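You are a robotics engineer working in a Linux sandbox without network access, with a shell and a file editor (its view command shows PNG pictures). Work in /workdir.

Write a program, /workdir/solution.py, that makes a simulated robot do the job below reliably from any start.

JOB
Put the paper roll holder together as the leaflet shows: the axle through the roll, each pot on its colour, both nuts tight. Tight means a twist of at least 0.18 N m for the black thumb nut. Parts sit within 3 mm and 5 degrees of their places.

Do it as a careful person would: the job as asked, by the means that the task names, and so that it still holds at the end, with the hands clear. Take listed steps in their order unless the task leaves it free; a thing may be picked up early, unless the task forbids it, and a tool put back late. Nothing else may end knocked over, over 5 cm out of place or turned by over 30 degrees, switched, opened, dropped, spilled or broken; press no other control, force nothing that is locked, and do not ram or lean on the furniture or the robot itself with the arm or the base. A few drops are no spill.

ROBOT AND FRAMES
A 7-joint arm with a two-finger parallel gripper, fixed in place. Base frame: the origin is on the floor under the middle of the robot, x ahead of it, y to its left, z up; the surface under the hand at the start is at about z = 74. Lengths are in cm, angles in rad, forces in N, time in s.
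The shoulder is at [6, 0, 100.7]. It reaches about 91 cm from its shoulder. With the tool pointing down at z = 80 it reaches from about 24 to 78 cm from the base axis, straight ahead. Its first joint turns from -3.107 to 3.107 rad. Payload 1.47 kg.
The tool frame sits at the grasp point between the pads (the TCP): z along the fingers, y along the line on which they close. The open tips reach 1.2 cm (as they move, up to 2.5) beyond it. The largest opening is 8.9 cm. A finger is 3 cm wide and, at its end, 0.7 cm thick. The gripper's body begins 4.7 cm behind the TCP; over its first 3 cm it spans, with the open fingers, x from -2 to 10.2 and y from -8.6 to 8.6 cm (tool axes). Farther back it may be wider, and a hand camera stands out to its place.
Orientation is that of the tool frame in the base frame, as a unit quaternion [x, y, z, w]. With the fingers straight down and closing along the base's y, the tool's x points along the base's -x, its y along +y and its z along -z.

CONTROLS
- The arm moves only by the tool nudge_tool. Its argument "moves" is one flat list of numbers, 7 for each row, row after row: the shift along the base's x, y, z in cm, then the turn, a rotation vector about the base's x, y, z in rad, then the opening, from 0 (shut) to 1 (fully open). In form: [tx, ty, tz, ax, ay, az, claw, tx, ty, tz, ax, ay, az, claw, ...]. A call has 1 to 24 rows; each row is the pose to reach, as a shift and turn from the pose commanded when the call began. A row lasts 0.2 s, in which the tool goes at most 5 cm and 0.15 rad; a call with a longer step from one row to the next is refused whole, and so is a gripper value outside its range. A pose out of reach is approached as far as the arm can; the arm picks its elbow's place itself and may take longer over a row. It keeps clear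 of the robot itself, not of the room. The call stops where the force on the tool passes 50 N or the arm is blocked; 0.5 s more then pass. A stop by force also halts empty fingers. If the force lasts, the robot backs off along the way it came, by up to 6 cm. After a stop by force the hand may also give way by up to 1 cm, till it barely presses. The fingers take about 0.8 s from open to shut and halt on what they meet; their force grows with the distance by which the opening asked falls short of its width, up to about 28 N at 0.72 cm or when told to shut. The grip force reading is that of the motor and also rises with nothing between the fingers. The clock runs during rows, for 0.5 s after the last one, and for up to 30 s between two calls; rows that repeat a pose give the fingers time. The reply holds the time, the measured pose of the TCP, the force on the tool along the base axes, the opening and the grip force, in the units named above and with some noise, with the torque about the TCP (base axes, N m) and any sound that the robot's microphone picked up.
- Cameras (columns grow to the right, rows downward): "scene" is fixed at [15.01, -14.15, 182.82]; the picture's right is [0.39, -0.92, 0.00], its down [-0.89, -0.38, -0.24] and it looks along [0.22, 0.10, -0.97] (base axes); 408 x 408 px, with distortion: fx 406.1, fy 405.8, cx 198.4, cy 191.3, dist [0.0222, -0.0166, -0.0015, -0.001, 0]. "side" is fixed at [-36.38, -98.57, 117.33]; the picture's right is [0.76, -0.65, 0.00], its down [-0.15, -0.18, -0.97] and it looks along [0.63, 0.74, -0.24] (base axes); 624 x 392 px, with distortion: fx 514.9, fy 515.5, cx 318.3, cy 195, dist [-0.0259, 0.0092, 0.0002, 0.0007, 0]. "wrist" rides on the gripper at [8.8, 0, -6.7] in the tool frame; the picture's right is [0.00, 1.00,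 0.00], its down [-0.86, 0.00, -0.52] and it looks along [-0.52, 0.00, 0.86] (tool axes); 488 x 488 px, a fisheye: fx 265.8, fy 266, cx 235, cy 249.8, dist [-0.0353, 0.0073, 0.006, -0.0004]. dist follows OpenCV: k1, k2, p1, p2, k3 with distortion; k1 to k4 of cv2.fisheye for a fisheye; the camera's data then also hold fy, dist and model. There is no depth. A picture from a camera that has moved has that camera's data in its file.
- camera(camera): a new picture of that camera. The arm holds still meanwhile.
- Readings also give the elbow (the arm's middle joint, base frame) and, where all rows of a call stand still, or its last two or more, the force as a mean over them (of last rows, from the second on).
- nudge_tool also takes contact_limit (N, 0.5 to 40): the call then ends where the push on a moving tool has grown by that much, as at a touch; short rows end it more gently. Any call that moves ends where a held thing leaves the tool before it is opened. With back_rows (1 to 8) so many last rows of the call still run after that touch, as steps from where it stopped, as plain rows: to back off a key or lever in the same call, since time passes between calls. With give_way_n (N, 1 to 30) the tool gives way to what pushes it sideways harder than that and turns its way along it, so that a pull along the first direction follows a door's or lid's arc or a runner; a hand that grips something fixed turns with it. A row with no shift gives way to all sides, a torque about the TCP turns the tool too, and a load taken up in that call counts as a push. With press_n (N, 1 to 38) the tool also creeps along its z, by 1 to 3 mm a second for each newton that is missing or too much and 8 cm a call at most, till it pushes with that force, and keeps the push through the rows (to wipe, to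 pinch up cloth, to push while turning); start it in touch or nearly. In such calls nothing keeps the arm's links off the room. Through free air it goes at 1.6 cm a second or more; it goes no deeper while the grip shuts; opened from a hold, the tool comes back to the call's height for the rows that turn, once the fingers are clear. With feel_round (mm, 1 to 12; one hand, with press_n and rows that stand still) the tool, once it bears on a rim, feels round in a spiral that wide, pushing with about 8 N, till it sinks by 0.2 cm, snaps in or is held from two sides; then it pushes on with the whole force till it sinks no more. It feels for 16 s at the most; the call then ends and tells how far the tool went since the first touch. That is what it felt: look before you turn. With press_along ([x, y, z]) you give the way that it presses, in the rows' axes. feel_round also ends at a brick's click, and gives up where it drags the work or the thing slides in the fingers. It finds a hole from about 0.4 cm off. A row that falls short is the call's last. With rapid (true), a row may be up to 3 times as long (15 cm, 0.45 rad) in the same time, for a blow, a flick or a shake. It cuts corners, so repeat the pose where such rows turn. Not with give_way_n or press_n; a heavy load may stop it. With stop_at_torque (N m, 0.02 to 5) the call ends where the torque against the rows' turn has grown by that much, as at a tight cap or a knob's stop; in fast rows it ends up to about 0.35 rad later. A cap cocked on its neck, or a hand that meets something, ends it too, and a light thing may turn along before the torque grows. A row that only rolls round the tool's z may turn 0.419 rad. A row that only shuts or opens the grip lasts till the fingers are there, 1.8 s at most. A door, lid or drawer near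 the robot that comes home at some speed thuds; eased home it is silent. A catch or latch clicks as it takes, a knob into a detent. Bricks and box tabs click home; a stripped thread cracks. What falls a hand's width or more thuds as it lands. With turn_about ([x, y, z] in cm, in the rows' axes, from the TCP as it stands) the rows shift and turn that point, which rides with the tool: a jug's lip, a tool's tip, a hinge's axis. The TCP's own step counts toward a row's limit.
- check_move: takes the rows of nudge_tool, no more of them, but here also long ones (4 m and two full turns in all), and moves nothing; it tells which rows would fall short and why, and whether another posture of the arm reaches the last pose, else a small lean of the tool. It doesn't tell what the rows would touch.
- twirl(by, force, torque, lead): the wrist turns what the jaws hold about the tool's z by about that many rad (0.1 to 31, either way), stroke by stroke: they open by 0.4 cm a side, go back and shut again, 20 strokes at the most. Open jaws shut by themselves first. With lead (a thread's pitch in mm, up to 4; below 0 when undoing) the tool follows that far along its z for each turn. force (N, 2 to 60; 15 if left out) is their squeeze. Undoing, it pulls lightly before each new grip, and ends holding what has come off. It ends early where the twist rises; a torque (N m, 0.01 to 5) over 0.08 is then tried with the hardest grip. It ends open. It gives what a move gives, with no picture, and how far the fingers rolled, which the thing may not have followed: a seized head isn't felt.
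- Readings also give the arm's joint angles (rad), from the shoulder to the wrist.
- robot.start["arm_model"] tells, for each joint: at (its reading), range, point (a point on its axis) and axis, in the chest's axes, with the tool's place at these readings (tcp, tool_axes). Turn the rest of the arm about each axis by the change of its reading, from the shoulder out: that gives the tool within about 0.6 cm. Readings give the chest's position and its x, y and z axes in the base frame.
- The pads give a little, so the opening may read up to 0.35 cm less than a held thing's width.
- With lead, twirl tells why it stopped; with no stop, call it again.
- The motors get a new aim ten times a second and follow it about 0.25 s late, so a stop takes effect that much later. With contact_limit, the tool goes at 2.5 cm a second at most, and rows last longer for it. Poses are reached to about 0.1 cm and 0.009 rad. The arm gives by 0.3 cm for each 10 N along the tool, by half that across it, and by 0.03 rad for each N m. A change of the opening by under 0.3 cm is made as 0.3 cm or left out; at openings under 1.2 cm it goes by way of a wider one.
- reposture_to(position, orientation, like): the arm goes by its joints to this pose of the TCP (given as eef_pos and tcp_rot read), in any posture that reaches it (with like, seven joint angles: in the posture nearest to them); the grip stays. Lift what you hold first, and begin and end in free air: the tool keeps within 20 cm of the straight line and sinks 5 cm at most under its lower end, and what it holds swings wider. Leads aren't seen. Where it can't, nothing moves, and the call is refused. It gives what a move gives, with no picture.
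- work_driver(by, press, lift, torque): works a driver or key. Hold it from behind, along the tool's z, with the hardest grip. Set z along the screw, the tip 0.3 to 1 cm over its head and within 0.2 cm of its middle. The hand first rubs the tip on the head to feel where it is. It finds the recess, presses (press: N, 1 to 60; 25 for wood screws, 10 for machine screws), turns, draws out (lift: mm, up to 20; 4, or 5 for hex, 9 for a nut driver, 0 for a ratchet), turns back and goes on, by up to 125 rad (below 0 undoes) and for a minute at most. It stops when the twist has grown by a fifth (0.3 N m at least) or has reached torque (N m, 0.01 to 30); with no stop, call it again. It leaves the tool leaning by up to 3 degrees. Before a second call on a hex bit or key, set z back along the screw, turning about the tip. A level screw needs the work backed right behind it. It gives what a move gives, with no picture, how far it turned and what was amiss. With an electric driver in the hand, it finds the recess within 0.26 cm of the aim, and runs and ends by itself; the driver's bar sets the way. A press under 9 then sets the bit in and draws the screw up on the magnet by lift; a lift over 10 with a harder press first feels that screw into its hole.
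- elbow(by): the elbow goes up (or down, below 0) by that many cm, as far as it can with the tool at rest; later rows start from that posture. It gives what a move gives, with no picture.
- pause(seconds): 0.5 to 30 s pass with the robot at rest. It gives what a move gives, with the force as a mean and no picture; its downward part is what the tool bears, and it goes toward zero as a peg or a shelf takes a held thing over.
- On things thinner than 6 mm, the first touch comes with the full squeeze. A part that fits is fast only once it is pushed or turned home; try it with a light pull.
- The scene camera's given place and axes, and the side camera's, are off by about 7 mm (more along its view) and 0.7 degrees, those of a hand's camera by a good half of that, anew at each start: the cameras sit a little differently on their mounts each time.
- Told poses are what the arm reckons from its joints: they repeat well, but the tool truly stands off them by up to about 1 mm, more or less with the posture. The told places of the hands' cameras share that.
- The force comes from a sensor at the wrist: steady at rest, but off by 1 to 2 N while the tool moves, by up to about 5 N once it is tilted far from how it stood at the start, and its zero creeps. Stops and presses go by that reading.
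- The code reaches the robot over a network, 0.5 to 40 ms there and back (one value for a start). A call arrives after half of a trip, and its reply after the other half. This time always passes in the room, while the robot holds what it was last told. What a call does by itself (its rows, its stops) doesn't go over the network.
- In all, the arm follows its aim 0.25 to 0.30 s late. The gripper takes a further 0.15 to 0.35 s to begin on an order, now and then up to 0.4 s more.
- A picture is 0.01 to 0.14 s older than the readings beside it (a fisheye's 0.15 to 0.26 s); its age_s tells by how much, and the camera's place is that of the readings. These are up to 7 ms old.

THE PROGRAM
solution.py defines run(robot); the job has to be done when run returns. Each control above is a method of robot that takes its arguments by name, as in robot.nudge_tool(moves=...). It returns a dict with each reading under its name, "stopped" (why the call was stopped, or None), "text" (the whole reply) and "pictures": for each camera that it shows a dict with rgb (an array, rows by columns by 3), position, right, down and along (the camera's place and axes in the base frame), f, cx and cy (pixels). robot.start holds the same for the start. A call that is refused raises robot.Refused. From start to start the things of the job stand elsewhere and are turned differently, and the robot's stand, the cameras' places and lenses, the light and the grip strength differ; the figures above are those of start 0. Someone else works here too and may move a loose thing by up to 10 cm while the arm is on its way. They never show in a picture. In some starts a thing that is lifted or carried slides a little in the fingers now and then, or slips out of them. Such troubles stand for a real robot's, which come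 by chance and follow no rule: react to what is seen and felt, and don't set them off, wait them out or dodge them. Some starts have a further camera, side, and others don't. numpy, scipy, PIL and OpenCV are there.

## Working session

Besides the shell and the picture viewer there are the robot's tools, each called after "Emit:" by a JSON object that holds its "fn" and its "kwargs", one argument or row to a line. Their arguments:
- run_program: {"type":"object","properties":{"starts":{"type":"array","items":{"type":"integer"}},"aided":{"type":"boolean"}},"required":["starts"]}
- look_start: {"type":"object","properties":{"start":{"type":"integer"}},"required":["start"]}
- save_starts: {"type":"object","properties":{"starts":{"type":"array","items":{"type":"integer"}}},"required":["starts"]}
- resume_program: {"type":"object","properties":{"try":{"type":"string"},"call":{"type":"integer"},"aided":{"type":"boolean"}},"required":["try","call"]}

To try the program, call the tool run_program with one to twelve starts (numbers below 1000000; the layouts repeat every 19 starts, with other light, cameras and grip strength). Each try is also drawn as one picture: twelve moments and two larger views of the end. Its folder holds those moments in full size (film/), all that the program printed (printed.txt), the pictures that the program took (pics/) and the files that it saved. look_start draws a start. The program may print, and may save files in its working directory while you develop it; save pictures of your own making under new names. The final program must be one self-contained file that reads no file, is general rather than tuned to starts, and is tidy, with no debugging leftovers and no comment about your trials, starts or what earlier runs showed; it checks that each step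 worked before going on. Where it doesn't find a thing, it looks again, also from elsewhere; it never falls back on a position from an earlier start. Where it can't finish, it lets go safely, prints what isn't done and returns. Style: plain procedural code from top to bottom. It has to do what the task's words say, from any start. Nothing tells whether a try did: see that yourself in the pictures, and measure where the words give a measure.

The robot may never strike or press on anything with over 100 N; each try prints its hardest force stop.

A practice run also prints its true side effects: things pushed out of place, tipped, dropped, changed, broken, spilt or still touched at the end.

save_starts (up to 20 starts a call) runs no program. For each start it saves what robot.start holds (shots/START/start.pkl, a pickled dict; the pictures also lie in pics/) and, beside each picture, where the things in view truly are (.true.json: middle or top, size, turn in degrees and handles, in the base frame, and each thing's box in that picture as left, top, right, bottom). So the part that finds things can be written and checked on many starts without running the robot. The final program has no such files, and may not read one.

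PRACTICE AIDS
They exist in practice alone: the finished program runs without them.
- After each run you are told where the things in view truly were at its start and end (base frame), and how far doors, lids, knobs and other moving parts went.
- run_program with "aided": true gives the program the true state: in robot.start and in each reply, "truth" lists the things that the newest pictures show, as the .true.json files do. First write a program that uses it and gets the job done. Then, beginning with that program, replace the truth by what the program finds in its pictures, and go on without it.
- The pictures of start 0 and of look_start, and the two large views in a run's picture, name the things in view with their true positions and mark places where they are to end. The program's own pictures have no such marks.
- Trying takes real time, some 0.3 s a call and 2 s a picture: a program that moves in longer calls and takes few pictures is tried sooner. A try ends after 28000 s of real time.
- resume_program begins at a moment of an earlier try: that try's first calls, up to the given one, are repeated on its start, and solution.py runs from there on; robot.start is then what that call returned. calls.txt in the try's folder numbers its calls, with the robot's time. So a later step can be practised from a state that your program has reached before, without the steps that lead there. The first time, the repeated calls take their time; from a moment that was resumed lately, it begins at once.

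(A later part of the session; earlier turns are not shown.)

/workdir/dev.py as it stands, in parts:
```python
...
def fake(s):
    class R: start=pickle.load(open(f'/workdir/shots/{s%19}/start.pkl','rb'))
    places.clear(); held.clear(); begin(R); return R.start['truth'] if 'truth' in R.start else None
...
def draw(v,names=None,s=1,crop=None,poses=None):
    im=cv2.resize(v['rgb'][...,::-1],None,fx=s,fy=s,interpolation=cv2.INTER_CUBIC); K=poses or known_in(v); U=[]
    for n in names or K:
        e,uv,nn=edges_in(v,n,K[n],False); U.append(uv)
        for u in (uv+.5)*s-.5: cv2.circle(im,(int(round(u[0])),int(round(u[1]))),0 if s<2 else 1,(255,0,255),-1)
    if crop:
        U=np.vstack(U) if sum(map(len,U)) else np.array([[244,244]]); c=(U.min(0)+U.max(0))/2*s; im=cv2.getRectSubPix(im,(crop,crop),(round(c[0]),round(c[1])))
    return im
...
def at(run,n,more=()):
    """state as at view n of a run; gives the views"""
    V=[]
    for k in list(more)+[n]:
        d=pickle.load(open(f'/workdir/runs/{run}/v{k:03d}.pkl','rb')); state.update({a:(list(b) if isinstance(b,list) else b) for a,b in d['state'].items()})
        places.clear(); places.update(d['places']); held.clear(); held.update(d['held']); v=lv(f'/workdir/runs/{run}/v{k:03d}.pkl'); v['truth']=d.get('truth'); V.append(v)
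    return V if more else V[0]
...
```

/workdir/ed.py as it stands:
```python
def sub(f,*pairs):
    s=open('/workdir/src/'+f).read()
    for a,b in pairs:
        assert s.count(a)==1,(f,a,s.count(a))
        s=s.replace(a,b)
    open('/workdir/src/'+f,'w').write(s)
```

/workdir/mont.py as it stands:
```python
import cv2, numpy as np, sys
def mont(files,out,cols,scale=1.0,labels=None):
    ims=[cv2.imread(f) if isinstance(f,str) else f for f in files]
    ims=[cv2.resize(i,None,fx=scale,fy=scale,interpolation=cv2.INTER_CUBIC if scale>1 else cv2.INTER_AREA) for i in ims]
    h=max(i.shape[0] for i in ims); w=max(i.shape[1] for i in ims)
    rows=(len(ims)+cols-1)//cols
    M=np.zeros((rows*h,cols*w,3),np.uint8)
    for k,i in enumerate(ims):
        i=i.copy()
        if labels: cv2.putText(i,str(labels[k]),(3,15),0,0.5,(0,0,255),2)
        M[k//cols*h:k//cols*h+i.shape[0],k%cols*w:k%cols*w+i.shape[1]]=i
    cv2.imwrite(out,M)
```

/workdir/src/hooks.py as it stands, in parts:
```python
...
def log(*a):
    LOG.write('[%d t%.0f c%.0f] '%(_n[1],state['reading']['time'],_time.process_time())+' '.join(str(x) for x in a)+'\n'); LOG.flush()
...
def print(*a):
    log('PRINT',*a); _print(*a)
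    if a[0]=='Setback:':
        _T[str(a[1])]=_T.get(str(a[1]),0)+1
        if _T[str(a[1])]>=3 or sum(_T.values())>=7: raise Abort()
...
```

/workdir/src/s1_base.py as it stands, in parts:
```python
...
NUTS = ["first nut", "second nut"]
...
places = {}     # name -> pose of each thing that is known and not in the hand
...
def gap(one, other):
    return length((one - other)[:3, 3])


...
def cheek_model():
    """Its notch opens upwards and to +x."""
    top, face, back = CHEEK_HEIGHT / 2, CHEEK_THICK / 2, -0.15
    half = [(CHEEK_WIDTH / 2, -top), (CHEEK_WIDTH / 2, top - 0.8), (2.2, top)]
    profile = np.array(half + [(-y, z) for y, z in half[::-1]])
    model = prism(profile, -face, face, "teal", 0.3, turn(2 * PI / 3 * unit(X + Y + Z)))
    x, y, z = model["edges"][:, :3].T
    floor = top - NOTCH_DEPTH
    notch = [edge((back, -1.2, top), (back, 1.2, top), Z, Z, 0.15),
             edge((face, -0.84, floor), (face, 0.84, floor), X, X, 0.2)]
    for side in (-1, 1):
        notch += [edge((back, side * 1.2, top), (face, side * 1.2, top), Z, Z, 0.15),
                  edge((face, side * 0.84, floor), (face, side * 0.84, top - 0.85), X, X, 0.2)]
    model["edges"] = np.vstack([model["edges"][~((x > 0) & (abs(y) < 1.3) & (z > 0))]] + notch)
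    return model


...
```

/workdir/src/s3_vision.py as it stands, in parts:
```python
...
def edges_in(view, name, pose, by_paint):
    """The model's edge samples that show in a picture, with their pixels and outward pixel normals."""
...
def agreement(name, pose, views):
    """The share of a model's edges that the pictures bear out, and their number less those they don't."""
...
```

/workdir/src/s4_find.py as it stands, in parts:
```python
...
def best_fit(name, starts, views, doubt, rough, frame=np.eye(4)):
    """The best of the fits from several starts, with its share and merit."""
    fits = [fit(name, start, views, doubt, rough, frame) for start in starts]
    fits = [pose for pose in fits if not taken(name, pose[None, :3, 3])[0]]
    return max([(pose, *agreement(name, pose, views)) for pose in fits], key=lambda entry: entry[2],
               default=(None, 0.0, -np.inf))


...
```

View /workdir/v/a.png

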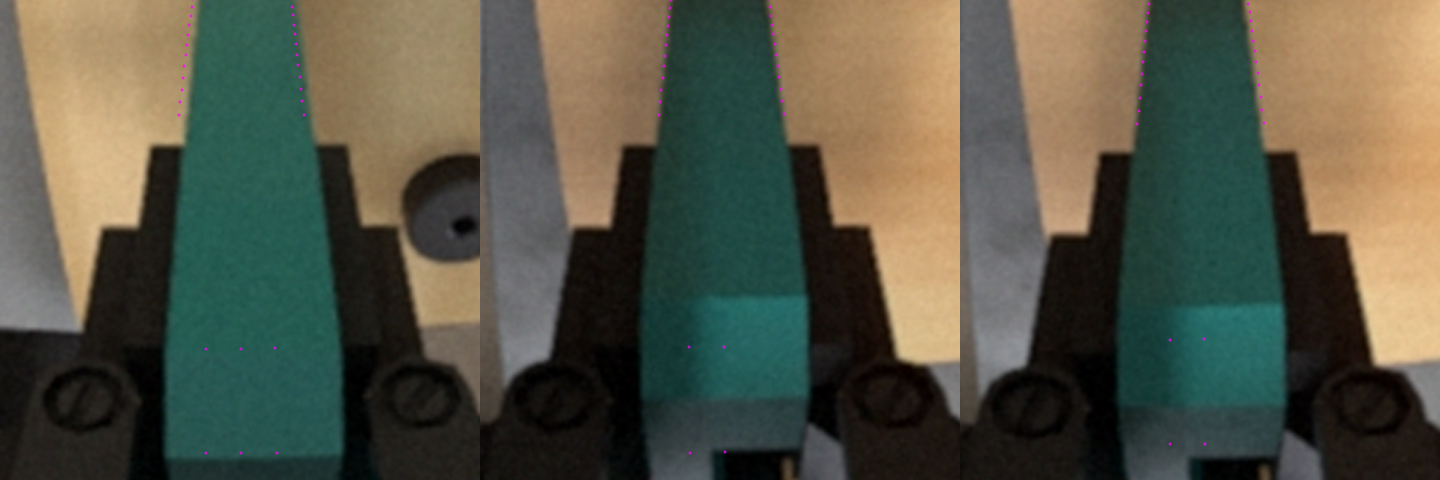

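```bash
cd /workdir; python3 - <<'E'
from ed import sub
sub('s1_base.py',('''    model["edges"] = np.vstack([model["edges"][~((x > 0) & (abs(y) < 1.3) & (z > 0))]] + notch)
''','''    short = model["edges"][abs(model["edges"][:, 3]) > 0.9]
    model["edges"] = np.vstack([model["edges"][~((x > 0) & (abs(y) < 1.3) & (z > 0))], short, short] + notch)
'''),('''"""Its notch opens upwards and to +x."""''','''"""Its notch opens upwards and to +x. The short edges count thrice, as they tell its height in the fingers."""'''))
E
cat t11.py; python3 - <<'E'
import pickle,glob
E
grep -v '^   \. ' runs/017_start10/log.txt | cut -c1-170 | sed -n '/STEP roll/,$p' | head -100
```

```text
# replays measures and regauges of logged runs
from t4 import *
import re
def tpos(v,n,p):
    t=near_truth(v['truth'] or [],n,p); return np.array(t['centre']) if t else np.full(3,np.nan)
what=sys.argv[1]; kinds=sys.argv[2].split(',')
for run in sys.argv[3:]:
    last=[]; cnt={}
    for l in open(f'runs/{run}/log.txt'):
        m=re.match(r'   \. \d+ view v(\d+)',l)
        if m: last.append(int(m.group(1))); continue
        m=re.search(r'\] measure (.*?) (True|False) (\S+) \[(.*?)\]',l)
        if m and 'm' in what and kind_of(m.group(1)) in kinds:
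            n=m.group(1); cnt[n]=cnt.get(n,0)+1
            if cnt[n]>6: continue
            V=at(run,last[-1],last[-2:-1]); g=places.get(n,shift(*map(float,m.group(4).split()))); t0=time.time()
            import dev; dev.look_at=lambda t,c,*a:V if c>1 else []; R=[]; o=dev.rather; dev.rather=lambda *a:(R.append(o(*a)),R[-1])[1]; ok=measure(n,g); dev.rather=o; r=(places[n] if ok else None,R[-1][1])
            print(run,last[-1],'%-12s'%n,'was',m.group(3),np.array(list(map(float,m.group(4).split())))-tpos(V[1],n,g),'now %.2f'%r[1],*((r[0][:3,3]-tpos(V[1],n,r[0]),'tilt%.0f'%np.degrees(np.arccos(r[0][2,2].clip(-1,1)))) if r[0] is not None else ()),'%.1fs'%(time.time()-t0),flush=True)
        m=re.search(r'\]  regauge (.*?) \[',l)
        if m and 'r' in what and kind_of(m.group(1)) in kinds:
            n=m.group(1); cnt['r'+n]=cnt.get('r'+n,0)+1
            if cnt['r'+n]>6: continue
            v=at(run,last[-1]); state['grip']=held[n].copy(); before=held[n].copy(); R=[]; import dev; o=dev.best_fit; dev.best_fit=lambda *a:(R.append(o(*a)),R[-1])[1]; regauge(v); dev.best_fit=o; same,slid=(R+[None])[:2]; e=lambda p:(p[:3,3]-tpos(v,n,p))@v['tool'][:3,:3]
            print(run,last[-1],'held %-12s'%n,e(v['tool']@before),'same %.2f'%same[1],e(same[0]),*(('slid %.2f'%slid[1],e(slid[0])) if slid else ()),'SLID' if abs(state['grip']-before).max()>1e-6 else '',flush=True)
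[275 t449 c244] ==== STEP roll
[283 t465 c246] measure roll True 0.89 [-2.92 77.12 78.  ] yaw36.0 tilt0.1 ERR[-0.22  0.02  0.  ] y36.0 t0
[290 t477 c248]  recheck roll True [-2.91 77.13 78.01] yaw36.0 tilt0.1 ERR[-0.21  0.03  0.01] y36.0 t0
[290 t477 c253] measure axle True 0.71 [ 1.95 70.46 77.6 ] yaw35.9 tilt0.0 ERR[-0.15  0.06 -0.  ] y36.0 t0
[290 t477 c253] feed_axle
[290 t477 c254] pick axle 1.6 [2.6 0.  1.2] [-0.16 68.93 78.8 ] hd36 lean0
[302 t499 c255]  regauge axle [2.6  0.01 1.16] ERR[-0.14 -0.09  0.07] y36.0 t0
[308 t508 c257]  regauge axle [ 2.6  -0.    1.39] ERR[-0.13 -0.1   0.09] y37.0 t15
[308 t508 c257]  recheck roll False [-2.91 77.13 78.01] yaw36.0 tilt0.1 ERR[-0.21  0.03  0.01] y36.0 t0
[316 t522 c260] measure roll True 0.86 [-2.88 77.07 78.01] yaw35.7 tilt0.1 ERR[-0.18 -0.03  0.01] y36.0 t0
[321 t532 c261]  regauge axle [ 2.6  -0.01  1.44] ERR[-0.23 -0.05  0.1 ] y36.0 t15
[321 t532 c261]  recheck roll False [-2.88 77.07 78.01] yaw35.7 tilt0.1 ERR[-0.18 -0.03  0.01] y36.0 t0
[329 t546 c263] measure roll True 0.85 [-2.89 77.05 78.01] yaw35.7 tilt0.0 ERR[-0.19 -0.05  0.01] y36.0 t0
[334 t556 c264]  regauge axle [2.6  0.01 1.4 ] ERR[-0.2  -0.1   0.07] y36.0 t15
[334 t556 c265]  recheck roll False [-2.89 77.05 78.01] yaw35.7 tilt0.0 ERR[-0.19 -0.05  0.01] y36.0 t0
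[342 t570 c267] measure roll True 0.93 [-2.9  77.02 78.14] yaw35.9 tilt0.0 ERR[-0.2  -0.08  0.14] y36.0 t0
[347 t580 c268]  regauge axle [ 2.6 -0.   1.4] ERR[-0.18 -0.09  0.17] y36.0 t15
[347 t580 c268]  recheck roll False [-2.9  77.02 78.14] yaw35.9 tilt0.0 ERR[-0.2  -0.08  0.14] y36.0 t0
[355 t593 c271] measure roll True 0.92 [-2.9  77.07 78.01] yaw35.7 tilt0.1 ERR[-0.2  -0.03  0.01] y36.0 t0
[355 t593 c271] PRINT Setback: the axle did not get to its place
[355 t593 c271] free_hand
[359 t601 c272]  regauge axle [2.6  0.   1.45] ERR[-0.17 -0.08  0.08] y36.0 t6
[360 t603 c272] brought axle [-0.13 68.63 79.  ] hd36 lean7
[362 t606 c272] lower short 0.00
[362 t606 c272] release
[372 t619 c274] measure base True 0.96 [29.57 41.93 76.3 ] yaw46.0 tilt0.1 ERR[-0.13 -0.07  0.2 ] y46.0 t0
[372 t619 c274] ==== STEP roll
[379 t630 c276] measure roll True 0.96 [-2.89 77.02 78.14] yaw35.9 tilt0.0 ERR[-0.19 -0.08  0.14] y36.0 t0
[386 t642 c277]  recheck roll True [-2.9  77.   78.14] yaw36.0 tilt0.0 ERR[-0.2  -0.1   0.14] y36.0 t0
[386 t642 c279] measure axle True 0.84 [ 1.98 70.32 77.59] yaw36.1 tilt0.0 ERR[-0.22  0.02 -0.01] y36.0 t17
[386 t642 c279] feed_axle
[386 t642 c280] pick axle 1.6 [2.6 0.  1.2] [-0.12 68.79 78.8 ] hd36 lean0
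[398 t657 c281]  regauge axle [2.6  0.02 1.15] ERR[-0.2  -0.09  0.09] y36.0 t16
[404 t664 c282]  regauge axle [ 2.75 -0.02  1.12] ERR[-0.13 -0.04  0.18] y36.0 t31
[404 t664 c282]  recheck roll False [-2.9  77.   78.14] yaw36.0 tilt0.0 ERR[-0.2  -0.1   0.14] y36.0 t0
[412 t679 c285] measure roll True 0.91 [-2.87 77.05 78.01] yaw35.7 tilt0.0 ERR[-0.17 -0.05  0.01] y36.0 t5
[417 t690 c287]  regauge axle [ 2.6  -0.    1.39] ERR[-0.22 -0.15  0.01] y36.0 t32
[417 t690 c287]  recheck roll False [-2.87 77.05 78.01] yaw35.7 tilt0.0 ERR[-0.17 -0.05  0.01] y36.0 t2
[425 t703 c290] measure roll True 0.82 [-2.86 77.06 78.01] yaw35.6 tilt0.0 ERR[-0.16 -0.04  0.01] y36.0 t6
[430 t714 c291]  regauge axle [2.6  0.01 1.37] ERR[-0.25 -0.09  0.11] y36.0 t32
[430 t714 c291]  recheck roll False [-2.86 77.06 78.01] yaw35.6 tilt0.0 ERR[-0.26 -0.04  0.01] y36.0 t1
[438 t728 c294] measure roll True 0.84 [-2.83 77.09 78.01] yaw35.6 tilt0.0 ERR[-0.23 -0.01  0.01] y36.0 t1
[443 t738 c296]  regauge axle [ 2.6  -0.01  1.32] ERR[-0.24 -0.1   0.09] y36.0 t32
[443 t738 c296]  recheck roll False [-2.83 77.09 78.01] yaw35.6 tilt0.0 ERR[-0.23 -0.01  0.01] y36.0 t5
[451 t752 c298] measure roll True 0.84 [-2.81 77.08 78.01] yaw35.6 tilt0.0 ERR[-0.21 -0.02  0.01] y36.0 t6
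[451 t752 c298] PRINT Setback: the axle did not get to its place
[451 t752 c298] free_hand
[455 t759 c299]  regauge axle [ 2.6  -0.    1.59] ERR[-0.27 -0.07  0.13] y36.0 t24
[456 t762 c299] brought axle [-0.09 68.61 79.13] hd36 lean7
[458 t766 c299] lower short 0.04
[458 t766 c299] release
[468 t779 c301] measure base True 0.98 [29.58 41.95 76.31] yaw45.9 tilt0.1 ERR[-0.12 -0.05  0.21] y46.0 t0
[468 t779 c301] ==== STEP roll
[475 t788 c304] measure roll True 0.95 [-2.84 77.09 78.14] yaw35.9 tilt0.0 ERR[-0.24 -0.01  0.14] y36.0 t5
[482 t800 c305]  recheck roll True [-2.82 77.07 78.14] yaw36.0 tilt0.0 ERR[-0.22 -0.13  0.14] y36.0 t2
[482 t800 c307] measure axle True 0.82 [ 2.07 70.4  77.6 ] yaw36.3 tilt0.0 ERR[-0.23 -0.   -0.  ] y36.0 t36
[482 t800 c307] feed_axle
[482 t800 c308] pick axle 1.6 [2.6 0.  1.2] [-0.03 68.86 78.8 ] hd36 lean0
[494 t816 c308]  regauge axle [2.6  0.02 1.08] ERR[-0.23 -0.14  0.11] y36.0 t36
[500 t824 c310]  regauge axle [ 2.6  -0.02  1.08] ERR[-0.18 -0.13  0.18] y36.0 t51
[500 t824 c310]  recheck roll False [-2.82 77.07 78.14] yaw36.0 tilt0.0 ERR[-0.22 -0.03  0.14] y36.0 t2
[508 t839 c313] measure roll True 0.86 [-2.75 77.11 78.01] yaw35.7 tilt0.0 ERR[-0.15 -0.09  0.01] y36.0 t6
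[513 t849 c314]  regauge axle [ 2.6  -0.    1.33] ERR[-0.24 -0.18  0.12] y37.0 t51
[513 t849 c314]  recheck roll False [-2.75 77.11 78.01] yaw35.7 tilt0.0 ERR[-0.15 -0.09  0.01] y36.0 t4
[521 t863 c317] measure roll True 0.81 [-2.75 77.12 78.01] yaw35.6 tilt0.0 ERR[-0.25 -0.08  0.01] y36.0 t4
[526 t873 c318]  regauge axle [ 2.6  -0.02  1.6 ] ERR[-0.14 -0.11  0.14] y36.0 t51
[526 t873 c318]  recheck roll False [-2.75 77.12 78.01] yaw35.6 tilt0.0 ERR[-0.15 -0.08  0.01] y36.0 t1
[534 t886 c321] measure roll True 0.81 [-2.73 77.12 78.01] yaw35.7 tilt0.0 ERR[-0.23 -0.08  0.01] y36.0 t3
[539 t896 c325]   slid? 0.72 0.97
[539 t896 c325]  regauge axle [ 2.54 -0.01  1.89] ERR[-0.24 -0.13  0.15] y37.0 t51
[539 t896 c325]  recheck roll False [-2.73 77.12 78.01] yaw35.7 tilt0.0 ERR[-0.23 -0.08  0.01] y36.0 t2
[547 t913 c328] measure roll True 0.81 [-2.73 77.16 78.01] yaw35.6 tilt0.0 ERR[-0.23 -0.04  0.01] y36.0 t4
[547 t913 c328] PRINT Setback: the axle did not get to its place
[547 t913 c328] ABORT step ['roll']
[547 t913 c328] free_hand
[552 t922 c329]  regauge axle [2.55 0.   1.94] ERR[-0.29 -0.05  0.13] y36.0 t42
[553 t923 c329] brought axle [-0.13 68.59 79.25] hd35 lean9
[555 t928 c329] lower short 0.06
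[555 t928 c329] release
[557 t931 c329] ==== STEP bar
[564 t938 c332] measure bar True 0.88 [ 6.04 64.7  77.11] yaw35.9 tilt0.0 ERR[-0.16 -0.1   0.01] y36.0 t0
[564 t938 c332] pick bar 2.2 [-2.   0.   1.5] [ 7.66 65.88 78.61] hd36 lean0
[576 t955 c333]  regauge bar [-1.98  0.    1.54] ERR[-0.18 -0.03  0.05] y36.0 t0
[582 t962 c337]   slid? 0.53 1.00
[582 t962 c337]  regauge bar [-1.94  0.01  2.86] ERR[-0.17  0.01 -0.08] y46.0 t7
[582 t962 c338]  recheck base True [29.54 41.91 76.31] yaw46.0 tilt0.1 ERR[-0.16 -0.09  0.21] y46.0 t0
[587 t969 c338]  regauge bar [-1.96  0.04  2.81] ERR[-0.12  0.03  0.02] y46.0 t0
[587 t969 c338]  recheck base True [29.6  41.93 76.31] yaw46.0 tilt0.1 ERR[-0.1  -0.07  0.21] y46.0 t0
[588 t971 c338] brought bar [37.5 37.5 80.1] hd46 lean7
[590 t975 c338] lower short -0.31
[590 t975 c338] sink True
[590 t975 c338] release
[592 t978 c338] ==== STEP bar
[599 t985 c340]  recheck base True [29.6  41.93 76.31] yaw46.0 tilt0.1 ERR[-0.1  -0.07  0.21] y46.0 t0
[599 t985 c347] measure bar True 0.76 [35.92 35.91 76.92] yaw45.7 tilt0.2 ERR[-0.18  0.01  0.02] y46.0 t0
[599 t985 c347] DONE bar
[599 t985 c347] ==== STEP second nut
[611 t1009 c353] measure second nut True 0.49 [-8.42 36.49 75.43] yaw46.0 tilt56.3 ERR[-48.82   9.39  -0.97] y-135.0 t0
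[611 t1009 c354] rearrange second nut
[611 t1009 c354] pick second nut 2.76 [0.  0.  2.1] [-7.78 37.16 77.31] hd46 lean26
```

```bash
cd /workdir; cat > t21.py <<'E'
from dev import *
import re
fake(10)
ims=[]
vs=[int(l.split('view v')[1]) for l in open('runs/017_start10/log.txt') if 'view v' in l and int(l.split()[1]) in (308,321,404)]
for n in vs:
    v=at('017_start10',n); ims.append(draw(v,['roll','axle'],s=1)); print(agreement('roll',places['roll'],[v]),len(edges_in(v,'roll',places['roll'],False)[0]), best_fit('roll',[places['roll']],[v],(0.3, 0.3, 0.003, 0.001, 0.001, 0.015),0)[1:])
vs=[int(l.split('view v')[1]) for l in open('runs/017_start10/log.txt') if 'view v' in l and 600<int(l.split()[1])<625]
for n in vs[:3]:
    v=at('017_start10',n); ims.append(draw(v,['second nut'],s=1))
cv2.imwrite('v/a.png',np.vstack([np.hstack(ims[:3]),np.hstack(ims[3:6])]))
E
OMP_NUM_THREADS=1 python3 t21.py; grep -v '^   \. ' runs/017_start10/log.txt | cut -c1-170 | sed -n '/STEP second nut/,$p' | head -70; grep 'survey.*nut' runs/017*/log.txt | cut -c1-140
```

```text
(np.float64(0.0), np.float64(0.0)) 0 (np.float64(0.0), np.float64(0.0))
(np.float64(0.0), np.float64(0.0)) 0 (np.float64(0.0), np.float64(0.0))
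(np.float64(0.0), np.float64(0.0)) 0 (np.float64(0.0), np.float64(0.0))
[599 t985 c347] ==== STEP second nut
[611 t1009 c353] measure second nut True 0.49 [-8.42 36.49 75.43] yaw46.0 tilt56.3 ERR[-48.82   9.39  -0.97] y-135.0 t0
[611 t1009 c354] rearrange second nut
[611 t1009 c354] pick second nut 2.76 [0.  0.  2.1] [-7.78 37.16 77.31] hd46 lean26
[617 t1024 c354] PRINT Setback: the second nut has moved
[617 t1024 c354] free_hand
[625 t1034 c356] measure base True 0.99 [29.6  41.94 76.3 ] yaw46.0 tilt0.1 ERR[-0.1  -0.06  0.2 ] y46.0 t0
[625 t1034 c356] ==== STEP first nut
[635 t1046 c360] measure first nut True 0.75 [49.94 16.43 76.46] yaw-169.8 tilt0.0 ERR[-0.16  0.03  0.06] y102.0 t0
[635 t1046 c360] pick first nut 2.76 [0.  0.  2.1] [49.94 16.43 78.56] hd25 lean0
[648 t1062 c361]  regauge first nut [-0.17  0.    2.17] ERR[-0.31  0.02 -0.09] y102.0 t0
[648 t1062 c361] free_turn (np.float64(-2.7), np.float64(2.7))
[651 t1068 c361]  regauge first nut [-0.08  0.05  2.19] ERR[ 0.1   0.2  -0.09] y-72.0 t1
[651 t1068 c362]  recheck base True [29.59 41.99 76.3 ] yaw45.9 tilt0.1 ERR[-0.11 -0.01  0.2 ] y46.0 t0
[652 t1069 c362] brought first nut [27.09 26.72 80.84] hd-149 lean1
[654 t1072 c362] lower short 0.20
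[654 t1072 c362] sink True
[665 t1084 c362] free_turn (np.float64(-2.7), np.float64(2.7))
[669 t1092 c363]  regauge first nut [-0.12  0.01  2.2 ] ERR[ 0.11  0.13 -0.17] y-72.0 t1
[669 t1092 c363]  recheck base True [29.59 41.98 76.3 ] yaw46.0 tilt0.1 ERR[-0.11 -0.02  0.2 ] y46.0 t0
[670 t1094 c363] brought first nut [27.04 26.73 80.85] hd-149 lean1
[672 t1097 c363] lower short -0.14
[672 t1097 c363] sink True
[675 t1103 c363] screw_down first nut
[675 t1103 c363] free_turn (np.float64(-2.7), np.float64(2.7))
[715 t1201 c363] ==== STEP first nut
[722 t1208 c364]  recheck base True [29.48 41.86 76.3 ] yaw45.7 tilt0.1 ERR[-0.12 -0.04  0.2 ] y46.0 t0
[722 t1208 c366] measure first nut True 0.80 [27.   26.72 78.13] yaw-9.5 tilt0.0 ERR[-0.1   0.02  0.13] y-82.0 t0
[722 t1208 c366] DONE first nut
[722 t1208 c366] ==== STEP second nut
[732 t1222 c373] measure second nut False 0.29 [-8.42 36.49 75.43] yaw46.0 tilt56.3
[734 t1231 c374]  travel failed [-8.46 28.64 95.94] hd-90 lean0
[754 t1264 c386]  recheck base True [29.52 41.84 76.3 ] yaw45.7 tilt0.1 ERR[-0.08 -0.06  0.2 ] y46.0 t0
[754 t1264 c392] measure second nut False 0.40 [19.13 22.98 75.3 ] yaw154.4 tilt45.9
[766 t1285 c398] measure second nut True 0.52 [-12.93  64.24  75.36] yaw-143.7 tilt90.0 ERR[-40.03  37.54  -2.64] y-82.0 t0
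[766 t1285 c398] rearrange second nut
[766 t1285 c400] pick second nut 2.76 [-1.1   0.    1.95] [-13.81  63.59  77.31] hd-144 lean0
[773 t1303 c401] PRINT Setback: the second nut has moved
[773 t1303 c401] free_hand
[783 t1317 c402] measure base True 0.98 [29.51 41.86 76.31] yaw45.7 tilt0.1 ERR[-0.09 -0.04  0.21] y46.0 t0
[783 t1317 c402] ==== STEP second nut
[793 t1330 c410] measure second nut True 0.49 [-12.83  64.07  75.87] yaw-144.0 tilt107.4 ERR[-39.93  37.37  -2.13] y-82.0 t0
[793 t1330 c410] rearrange second nut
[793 t1330 c412] pick second nut 2.76 [1.1  0.   1.95] [-14.35  62.97  77.09] hd36 lean28
[800 t1348 c413] PRINT Setback: the second nut has moved
[800 t1348 c413] ABORT step ['first nut', 'second nut']
[800 t1348 c413] ABORT
runs/017_start10/log.txt:[48 t88 c183] survey first nut [49.97 16.38 76.45] yaw-85.6 tilt0.0
runs/017_start10/log.txt:[48 t88 c183] survey second nut [-6.69 33.48 75.72] yaw6.3 tilt43.5
runs/017_start14/log.txt:[51 t90 c160] survey first nut [98.77  7.01 75.38] yaw99.4 tilt90.0
runs/017_start14/log.txt:[51 t90 c160] survey second nut [ 33.53 -32.71  76.46] yaw-148.2 tilt0.0
runs/017_start17/log.txt:[50 t103 c176] survey first nut [47.13 14.07 76.4 ] yaw-84.8 tilt0.0
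runs/017_start17/log.txt:[50 t103 c176] survey second nut [56.94 -1.02 75.32] yaw-104.3 tilt90.0
runs/017_start18/log.txt:[48 t92 c171] survey first nut [40.3  11.07 76.46] yaw-103.6 tilt0.0
runs/017_start18/log.txt:[48 t92 c171] survey second nut [45.28  9.23 76.46] yaw-67.4 tilt0.0
runs/017_start2/log.txt:[50 t87 c153] survey first nut [53.55  2.47 76.53] yaw34.2 tilt0.0
runs/017_start2/log.txt:[50 t87 c153] survey second nut [48.01 15.47 76.53] yaw-72.4 tilt0.0
runs/017_start6/log.txt:[50 t90 c147] survey first nut [ 31.04 -48.96  76.46] yaw-91.9 tilt0.0
runs/017_start6/log.txt:[50 t90 c147] survey second nut [98.87  3.57 75.38] yaw99.2 tilt90.0
runs/017_start66/log.txt:[49 t86 c181] survey first nut [ 32.37 -17.39  76.42] yaw-118.0 tilt0.0
runs/017_start66/log.txt:[49 t86 c181] survey second nut [53.62 12.52 75.35] yaw178.8 tilt90.0
runs/017_start7/log.txt:[55 t101 c173] survey first nut [ 49.82 -27.65  76.51] yaw4.7 tilt0.0
runs/017_start7/log.txt:[55 t101 c173] survey second nut [17.25 16.3  75.43] yaw-162.3 tilt90.0
```

View /workdir/v/a.png

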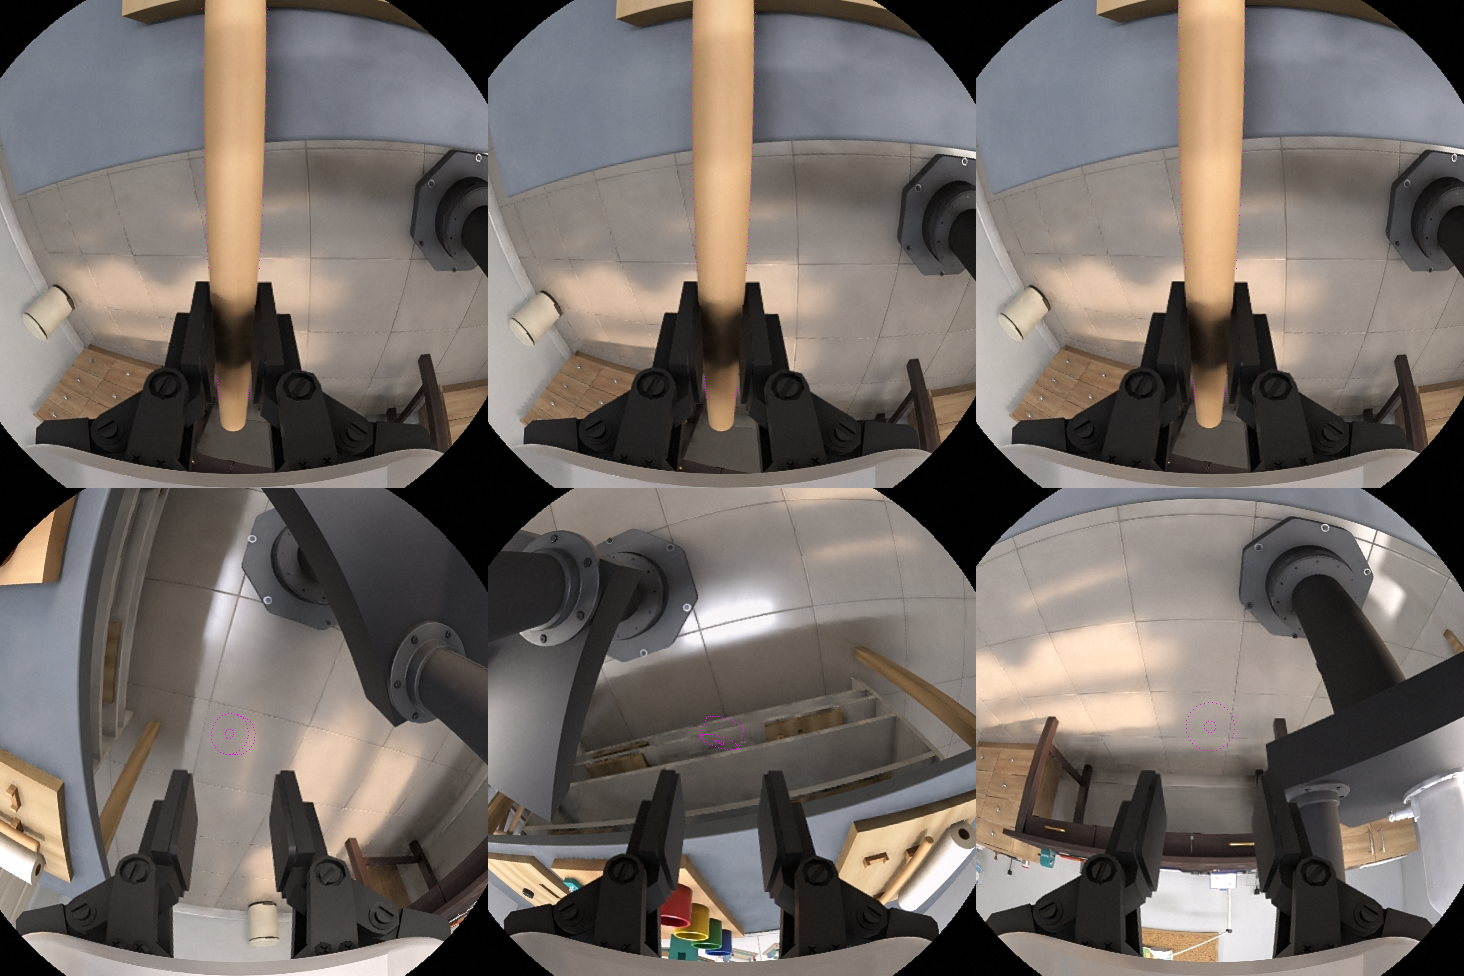

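```bash
cd /workdir; grep -h 'measure.*nut' runs/017*/log.txt runs/016*/log.txt runs/015*/log.txt | cut -c1-150 | awk '{$1="";$2="";$3="";print}' | head -80; cat t4.py | head -60
```

```text
   measure second nut True 0.49 [-8.42 36.49 75.43] yaw46.0 tilt56.3 ERR[-48.82 9.39 -0.97] y-135.0 t0
   measure first nut True 0.75 [49.94 16.43 76.46] yaw-169.8 tilt0.0 ERR[-0.16 0.03 0.06] y102.0 t0
   measure first nut True 0.80 [27. 26.72 78.13] yaw-9.5 tilt0.0 ERR[-0.1 0.02 0.13] y-82.0 t0
   measure second nut False 0.29 [-8.42 36.49 75.43] yaw46.0 tilt56.3
   measure second nut False 0.40 [19.13 22.98 75.3 ] yaw154.4 tilt45.9
   measure second nut True 0.52 [-12.93 64.24 75.36] yaw-143.7 tilt90.0 ERR[-40.03 37.54 -2.64] y-82.0 t0
   measure second nut True 0.49 [-12.83 64.07 75.87] yaw-144.0 tilt107.4 ERR[-39.93 37.37 -2.13] y-82.0 t0
   measure first nut False 0.76 [98.77 7.01 75.38] yaw99.4 tilt90.0
   measure first nut True 0.62 [ 41.76 -24.73 75.54] yaw87.3 tilt90.0 ERR[ 0.06 -0.13 0.14] y-2.0 t90
   measure first nut True 0.76 [ 35.59 -45.5 76.46] yaw-11.4 tilt0.0 ERR[ 0.09 -0.1 0.06] y-67.0 t0
   measure first nut True 0.75 [34.64 11.43 78.08] yaw-39.2 tilt0.0 ERR[ 0.04 -0.07 0.08] y150.0 t0
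   measure second nut True 0.83 [ 33.54 -32.71 76.61] yaw-84.2 tilt0.0 ERR[ 0.04 -0.11 0.21] y-150.0 t0
   measure second nut True 0.79 [ 36.03 -45.45 76.46] yaw-54.9 tilt0.0 ERR[ 0.03 -0.05 0.06] y-160.0 t0
   measure second nut True 0.79 [ 34.24 -13.66 78.15] yaw-134.1 tilt0.0 ERR[ 0.04 -0.06 0.15] y13.0 t0
   measure second nut True 0.63 [56.98 -1.01 75.32] yaw-102.3 tilt90.0 ERR[ 0.08 -0.01 -0.08] y-13.0 t90
   measure second nut True 0.76 [61.29 13.18 76.4 ] yaw153.7 tilt0.0 ERR[-0.01 0.08 0. ] y-143.0 t0
   measure second nut True 0.80 [40.02 32.04 78.06] yaw2.2 tilt0.0 ERR[0.12 0.04 0.06] y18.0 t0
   measure first nut True 0.74 [47.12 14.09 76.4 ] yaw34.4 tilt0.0 ERR[0.02 0.09 0. ] y59.0 t0
   measure first nut True 0.75 [51.42 22.33 76.4 ] yaw29.4 tilt0.0 ERR[0.02 0.03 0. ] y95.0 t0
   measure first nut True 0.76 [22.54 50.15 78. ] yaw56.4 tilt0.0 ERR[-0.06 0.05 -0. ] y-86.0 t0
   measure first nut True 0.78 [40.29 11.09 76.46] yaw-50.9 tilt0.0 ERR[-0.11 -0.01 0.06] y48.0 t0
   measure first nut True 0.80 [27.56 25.02 78.1 ] yaw-11.7 tilt0.0 ERR[-0.04 -0.08 0.1 ] y-138.0 t0
   measure second nut True 0.77 [45.31 9.24 76.46] yaw-40.0 tilt0.0 ERR[-0.09 -0.06 0.06] y135.0 t0
   measure second nut True 0.75 [45.31 42.71 78.17] yaw-79.5 tilt0.0 ERR[ 0.01 -0.09 0.17] y-62.0 t0
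   measure second nut False 0.87 [98.87 3.57 75.38] yaw99.2 tilt90.0
   measure second nut True 0.80 [ 50.29 -36.4 76.46] yaw-115.1 tilt0.0 ERR[-0.11 0. 0.06] y-21.0 t0
   measure second nut True 0.74 [53.34 8.54 78.05] yaw168.0 tilt0.1 ERR[-0.06 -0.06 0.05] y157.0 t0
   measure first nut True 0.73 [ 31.02 -48.94 76.47] yaw-86.8 tilt0.0 ERR[-0.08 -0.04 0.07] y75.0 t0
   measure first nut True 0.76 [ 49.8 -16.47 78.09] yaw-42.2 tilt0.0 ERR[0. 0.03 0.09] y-117.0 t0
   measure second nut True 0.65 [53.68 12.37 75.53] yaw179.7 tilt71.5 ERR[19.58 18.27 -0.87] y-101.0 t0
   measure first nut True 0.72 [ 32.35 -17.36 76.43] yaw-135.8 tilt0.0 ERR[0.05 0.04 0.03] y-91.0 t0
   measure first nut True 0.77 [32.36 26.12 78.11] yaw-92.8 tilt7.2 ERR[0.06 0.12 0.11] y117.0 t0
   measure second nut True 0.72 [53.16 15.69 75.21] yaw179.1 tilt93.9 ERR[ 20.86 -10.31 -2.79] y117.0 t0
   measure second nut True 0.55 [53.24 13.73 76.1 ] yaw-0.7 tilt74.4 ERR[ 20.94 -12.27 -1.9 ] y117.0 t0
   measure second nut True 0.51 [53.66 14.28 75.65] yaw179.6 tilt73.4 ERR[ 21.36 -11.72 -2.35] y117.0 t0
   measure second nut True 0.62 [53.49 14.42 75.06] yaw179.2 tilt71.8 ERR[ 21.19 -11.58 -2.94] y117.0 t0
   measure second nut True 0.57 [53.51 14.31 75.15] yaw179.6 tilt71.4 ERR[ 21.21 -11.69 -2.85] y117.0 t0
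   measure second nut True 0.57 [53.45 14.49 74.86] yaw179.5 tilt72.3 ERR[ 21.15 -11.51 -3.14] y117.0 t0
from dev import *
KEY={'base':'holder base','leaflet':'leaflet','bar':'guide bar','roll':'drawing','axle':'axle','board':'board','cheek':'cheek','nut':'nut'}
def near_truth(T,n,p):
    T=[t for t in T if (n.split()[0]+' crayon' if 'pot' in n else KEY[kind_of(n)]) in t['name']]
    return min(T,key=lambda t:length(np.array(t['centre'])[:2]-p[:2,3])) if T else None
def err(T,n,p):
    t=near_truth(T,n,p)
    if t is None: return 99,'no truth '+desc(p)
    d=p[:3,3]-t['centre']
    if n in SUPPORTS+['leaflet']: d[2]=0
    return length(d),'e%.2f t%.0f/%d y%.0f/%d'%(length(d),np.degrees(np.arccos(np.clip(p[2,2],-1,1))),t['tilt'],np.degrees(heading(p[:3,0])),t['yaw'])
def load(run):
    s=int(run.split('start')[1]); fake(s); F=sorted(glob.glob(f'runs/{run}/v*.pkl')); D=[pickle.load(open(f,'rb')) for f in F]
    T=pickle.load(open(f'runs/{run}/truth.pkl','rb')); state['mount']=D[-1]['mount']; state['table']=D[-1]['table']; places["base"]=D[-1]["places"]["base"]; state['calibrated']=True
    V=[lv(f) for f in F]
    for v,d in zip(V,D): v['tag']=d['tag']
    calibrate([v for v in V if isinstance(v['tag'],str)],0,0.01)
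    return V,T
def find_all(V,T,out):
    for N in [['leaflet'],['bar'],['roll'],['roll board'],['parts board'],['axle']]+[[p] for p in POTS]+[CHEEKS,NUTS]:
        n=N[0]; t0=time.time(); c,r,h=places['base'][:3,3],70,[]
        if n=='leaflet': r=45
        if n in('roll board','axle'):
            mid=between(places['bar'],places['roll'],.5)[:3,3]
            R=[refine(n,shift(*mid[:2],state['table']+(1.8 if n!='axle' else 3.6))@turn(heading(places['bar'][:3,0])*Z),V,0)]
        else: R=[(p,agreement(n,p,clearest(V,n,p))[0]) for p in search(n,V,c,r,len(N))]
        for k,n in enumerate(N):
            if len(R)>k: places[n]=R[k][0]
            e,tx=err(T,n,R[k][0]) if len(R)>k else (99,'none')
            if n=='roll board' and e>50: e=0
            if n=='second nut': out.append('   '+' '.join('%s %.2f/%.1f'%(q[0][:3,3].round(0),q[1],err(T,n,q[0])[0]) for q in R[:6]))
            if e>0.5 and n[-3:]!='pot' or e>1.5 or n=='leaflet': out.append('%-12s %s %s %.1fs'%(n,tx,' '.join('%.2f'%e[1] for e in R),time.time()-t0))
if __name__=='__main__':
  for s in sys.argv[1:]:
    V,T=load('013_start'+s); out=[]; t0=time.time()
    find_all([v for v in V if isinstance(v['tag'],str)],T,out); print('==',s,'%.0fs'%(time.time()-t0)); print('\n'.join(out),flush=True)
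    mont([draw(v) for v in V[1:6]+V[6:7]],f'v/s{s}.png',3); pickle.dump(dict(places),open(f'v/places{s}.pkl','wb'))
```

```bash
cd /workdir; for s in 14 17; do grep -v '^   \. ' runs/017_start$s/log.txt | cut -c1-150 | sed -n '/STEP .* nut/,$p' | grep -v recheck | head -75; echo; done
```

```text
[423 t723 c295] ==== STEP first nut
[423 t723 c295] measure first nut False 0.76 [98.77  7.01 75.38] yaw99.4 tilt90.0
[444 t785 c329] measure first nut True 0.62 [ 41.76 -24.73  75.54] yaw87.3 tilt90.0 ERR[ 0.06 -0.13  0.14] y-2.0 t90
[444 t785 c329] rearrange first nut
[444 t785 c334] pick first nut 2.76 [0.6  0.   1.95] [ 41.81 -23.64  77.27] hd-93 lean15
[457 t812 c335]  regauge first nut [ 0.42 -0.    2.14] ERR[ 0.01  0.07 -0.03] y-2.0 t90
[464 t821 c336]  regauge first nut [ 0.38 -0.05  2.06] ERR[0.08 0.02 0.1 ] y-64.0 t31
[465 t824 c336] brought first nut [ 35.04 -46.21  79.14] hd-122 lean44
[467 t827 c336] lower short -0.26
[467 t827 c336] release
[469 t830 c336] ==== STEP first nut
[480 t842 c340] measure first nut True 0.76 [ 35.59 -45.5   76.46] yaw-11.4 tilt0.0 ERR[ 0.09 -0.1   0.06] y-67.0 t0
[480 t842 c340] pick first nut 2.76 [0.  0.  2.1] [ 35.59 -45.5   78.56] hd-56 lean0
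[493 t858 c341]  regauge first nut [-0.11  0.02  2.18] ERR[-0.01  0.06 -0.04] y-68.0 t0
[493 t858 c341] free_turn (np.float64(-2.7), np.float64(2.7))
[500 t868 c343]  regauge first nut [-0.24 -0.03  2.17] ERR[ 0.16 -0.02 -0.04] y168.0 t1
[501 t870 c343] brought first nut [34.62 11.62 80.81] hd179 lean0
[503 t873 c343] lower short -0.02
[503 t873 c343] sink True
[506 t878 c343] screw_down first nut
[506 t878 c343] free_turn (np.float64(-2.7), np.float64(2.7))
[546 t971 c344] ==== STEP first nut
[553 t978 c348] measure first nut True 0.75 [34.64 11.43 78.08] yaw-39.2 tilt0.0 ERR[ 0.04 -0.07  0.08] y150.0 t0
[553 t978 c348] DONE first nut
[553 t978 c348] ==== STEP second nut
[565 t999 c350] measure second nut True 0.83 [ 33.54 -32.71  76.61] yaw-84.2 tilt0.0 ERR[ 0.04 -0.11  0.21] y-150.0 t0
[565 t999 c351] pick second nut 2.76 [0.  0.  2.1] [ 33.54 -32.71  78.71] hd-54 lean0
[578 t1014 c354]   slid? 0.79 0.93
[578 t1014 c354]  regauge second nut [-0.11  0.03  2.18] ERR[-0.05 -0.03  0.09] y-150.0 t0
[578 t1014 c354] free_turn (np.float64(-2.7), np.float64(2.7))
[582 t1024 c358]   slid? 0.65 0.93
[582 t1024 c358]  regauge second nut [-0.47 -0.02  2.36] ERR[ 0.25 -0.19 -0.1 ] y39.0 t0
[583 t1028 c358] brought second nut [ 34.04 -13.32  80.99] hd135 lean3
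[583 t1028 c358] PRINT Setback: the second nut does not catch the thread
[583 t1028 c358] free_hand
[594 t1047 c360] measure base True 0.97 [43.31 -1.24 76.3 ] yaw-90.4 tilt0.1 ERR[ 0.01 -0.04  0.2 ] y-90.0 t0
[594 t1047 c360] ==== STEP second nut
[606 t1064 c365] measure second nut True 0.79 [ 36.03 -45.45  76.46] yaw-54.9 tilt0.0 ERR[ 0.03 -0.05  0.06] y-160.0 t0
[606 t1064 c365] pick second nut 2.76 [0.  0.  2.1] [ 36.03 -45.45  78.56] hd-55 lean0
[619 t1083 c366]  regauge second nut [-0.17  0.04  2.2 ] ERR[-0.04  0.13 -0.02] y-160.0 t0
[619 t1083 c366] free_turn (np.float64(-2.7), np.float64(2.7))
[623 t1089 c369]   slid? 0.72 0.91
[623 t1089 c369]  regauge second nut [-0.25  0.01  2.16] ERR[ 0.11 -0.09 -0.03] y30.0 t0
[624 t1093 c369] brought second nut [ 34.28 -13.59  80.81] hd135 lean0
[626 t1096 c369] lower short -0.00
[626 t1096 c369] sink True
[629 t1101 c369] screw_down second nut
[629 t1101 c369] free_turn (np.float64(-2.7), np.float64(2.7))
[669 t1195 c369] ==== STEP second nut
[676 t1202 c373] measure second nut True 0.79 [ 34.24 -13.66  78.15] yaw-134.1 tilt0.0 ERR[ 0.04 -0.06  0.15] y13.0 t0
[676 t1202 c373] DONE second nut
[676 t1202 c373] inspect
[689 t1221 c376] PRINT The paper roll holder is put together.

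[472 t773 c329] ==== STEP second nut
[482 t788 c339] measure second nut True 0.63 [56.98 -1.01 75.32] yaw-102.3 tilt90.0 ERR[ 0.08 -0.01 -0.08] y-13.0 t90
[482 t788 c339] rearrange second nut
[482 t788 c340] pick second nut 2.76 [0.  0.  2.1] [56.76 -2.03 77.14] hd78 lean30
[495 t812 c341]  regauge second nut [-0.07  0.07  2.25] ERR[ 0.01  0.02 -0.15] y-12.0 t90
[500 t819 c341]  regauge second nut [-0.14  0.01  2.27] ERR[-0.1   0.1  -0.06] y-141.0 t30
[501 t820 c341] brought second nut [62.02 12.44 79.26] hd-42 lean30
[503 t823 c341] lower short -0.32
[503 t823 c341] release
[505 t826 c341] ==== STEP second nut
[516 t838 c347] measure second nut True 0.76 [61.29 13.18 76.4 ] yaw153.7 tilt0.0 ERR[-0.01  0.08  0.  ] y-143.0 t0
[516 t838 c347] pick second nut 2.76 [0.  0.  2.1] [61.29 13.18 78.5 ] hd19 lean0
[530 t859 c348]  regauge second nut [-0.12  0.05  2.18] ERR[-0.1   0.05 -0.04] y-143.0 t0
[530 t859 c349] free_turn (np.float64(-2.7), np.float64(2.7))
[533 t864 c349]  regauge second nut [-0.23  0.02  2.16] ERR[ 0.08  0.16 -0.03] y32.0 t0
[534 t866 c349] brought second nut [39.89 32.12 80.74] hd-166 lean1
[536 t869 c349] lower short 0.00
[536 t869 c349] sink True
[539 t874 c349] screw_down second nut
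[539 t874 c350] free_turn (np.float64(-2.7), np.float64(2.7))
[585 t1008 c350] ==== STEP second nut
[592 t1016 c355] measure second nut True 0.80 [40.02 32.04 78.06] yaw2.2 tilt0.0 ERR[0.12 0.04 0.06] y18.0 t0
[592 t1016 c355] DONE second nut
[592 t1016 c355] ==== STEP first nut
[602 t1034 c361] measure first nut True 0.74 [47.12 14.09 76.4 ] yaw34.4 tilt0.0 ERR[0.02 0.09 0.  ] y59.0 t0
[602 t1034 c361] pick first nut 2.76 [0.  0.  2.1] [47.12 14.09 78.5 ] hd19 lean0
[615 t1053 c362]  regauge first nut [-0.21  0.08  2.2 ] ERR[-0.15 -0.05 -0.19] y59.0 t0
[615 t1053 c362] free_turn (np.float64(-2.7), np.float64(2.7))
[620 t1061 c363]  regauge first nut [-0.32 -0.03  2.16] ERR[ 0.1   0.19 -0.08] y-97.0 t1
[621 t1062 c363] brought first nut [22.32 50.15 80.68] hd-137 lean1
[621 t1062 c363] PRINT Setback: the first nut does not catch the thread
[621 t1062 c363] free_hand
[633 t1083 c366] measure base True 0.96 [37.69 47.27 76.23] yaw-46.6 tilt0.1 ERR[-0.01  0.07  0.13] y-47.0 t0
[633 t1083 c366] ==== STEP first nut
[643 t1098 c372] measure first nut True 0.75 [51.42 22.33 76.4 ] yaw29.4 tilt0.0 ERR[0.02 0.03 0.  ] y95.0 t0
[643 t1098 c372] pick first nut 2.76 [0.  0.  2.1] [51.42 22.33 78.5 ] hd29 lean0
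[656 t1118 c373]  regauge first nut [-0.22  0.07  2.2 ] ERR[-0.14 -0.08 -0.18] y95.0 t0
[656 t1118 c373] free_turn (np.float64(-2.7), np.float64(2.7))
[661 t1126 c374]  regauge first nut [-0.28  0.01  2.15] ERR[ 0.03  0.17 -0.1 ] y-72.0 t0
[662 t1127 c374] brought first nut [22.37 50.19 80.67] hd-137 lean1
[664 t1130 c374] lower short 0.03
[664 t1130 c374] sink True
[668 t1136 c374] screw_down first nut
[668 t1136 c375] free_turn (np.float64(-2.7), np.float64(2.7))
[708 t1227 c375] ==== STEP first nut
[715 t1235 c380] measure first nut True 0.76 [22.54 50.15 78.  ] yaw56.4 tilt0.0 ERR[-0.06  0.05 -0.  ] y-86.0 t0
[715 t1235 c380] DONE first nut
[715 t1235 c380] inspect
[726 t1255 c383] PRINT The paper roll holder is put together.
```

```bash
cd /workdir; cat > t21.py <<'E'
from dev import *
import re
ims=[]
def vat(run,call): return [int(l.split('view v')[1]) for l in open(f'runs/{run}/log.txt') if 'view v' in l and int(l.split()[1])<=call][-1]
for run,call in (('017_start14',578),('017_start14',582),('017_start17',620),('017_start17',602),('017_start14',444),('017_start17',482),('017_start66',0)):
    fake(int(run.split('start')[1]))
    if not call: call=[int(l[1:].split()[0]) for l in open(f'runs/{run}/log.txt') if 'measure second nut True' in l][0]
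    n=vat(run,call); 
    v=at(run,n+1); P=dict(places); v=at(run,n)
    if held: ims.append(draw(v,list(held),s=5,crop=480))
    else:
        places.update(P); nm=min([k for k in NUTS if k in places],key=lambda k:gap(places[k],v['tool'])); ims.append(draw(v,[nm],s=8,crop=480))
        if call>700 or run.endswith('66'):
            v=at(run,n-1); places.update(P); ims.append(draw(v,[nm],s=8,crop=480))
cv2.imwrite('v/a.png',np.vstack([np.hstack(ims[:4]),np.hstack(ims[4:8])]))
E
OMP_NUM_THREADS=1 python3 t21.py
```

```text
(no output)
```

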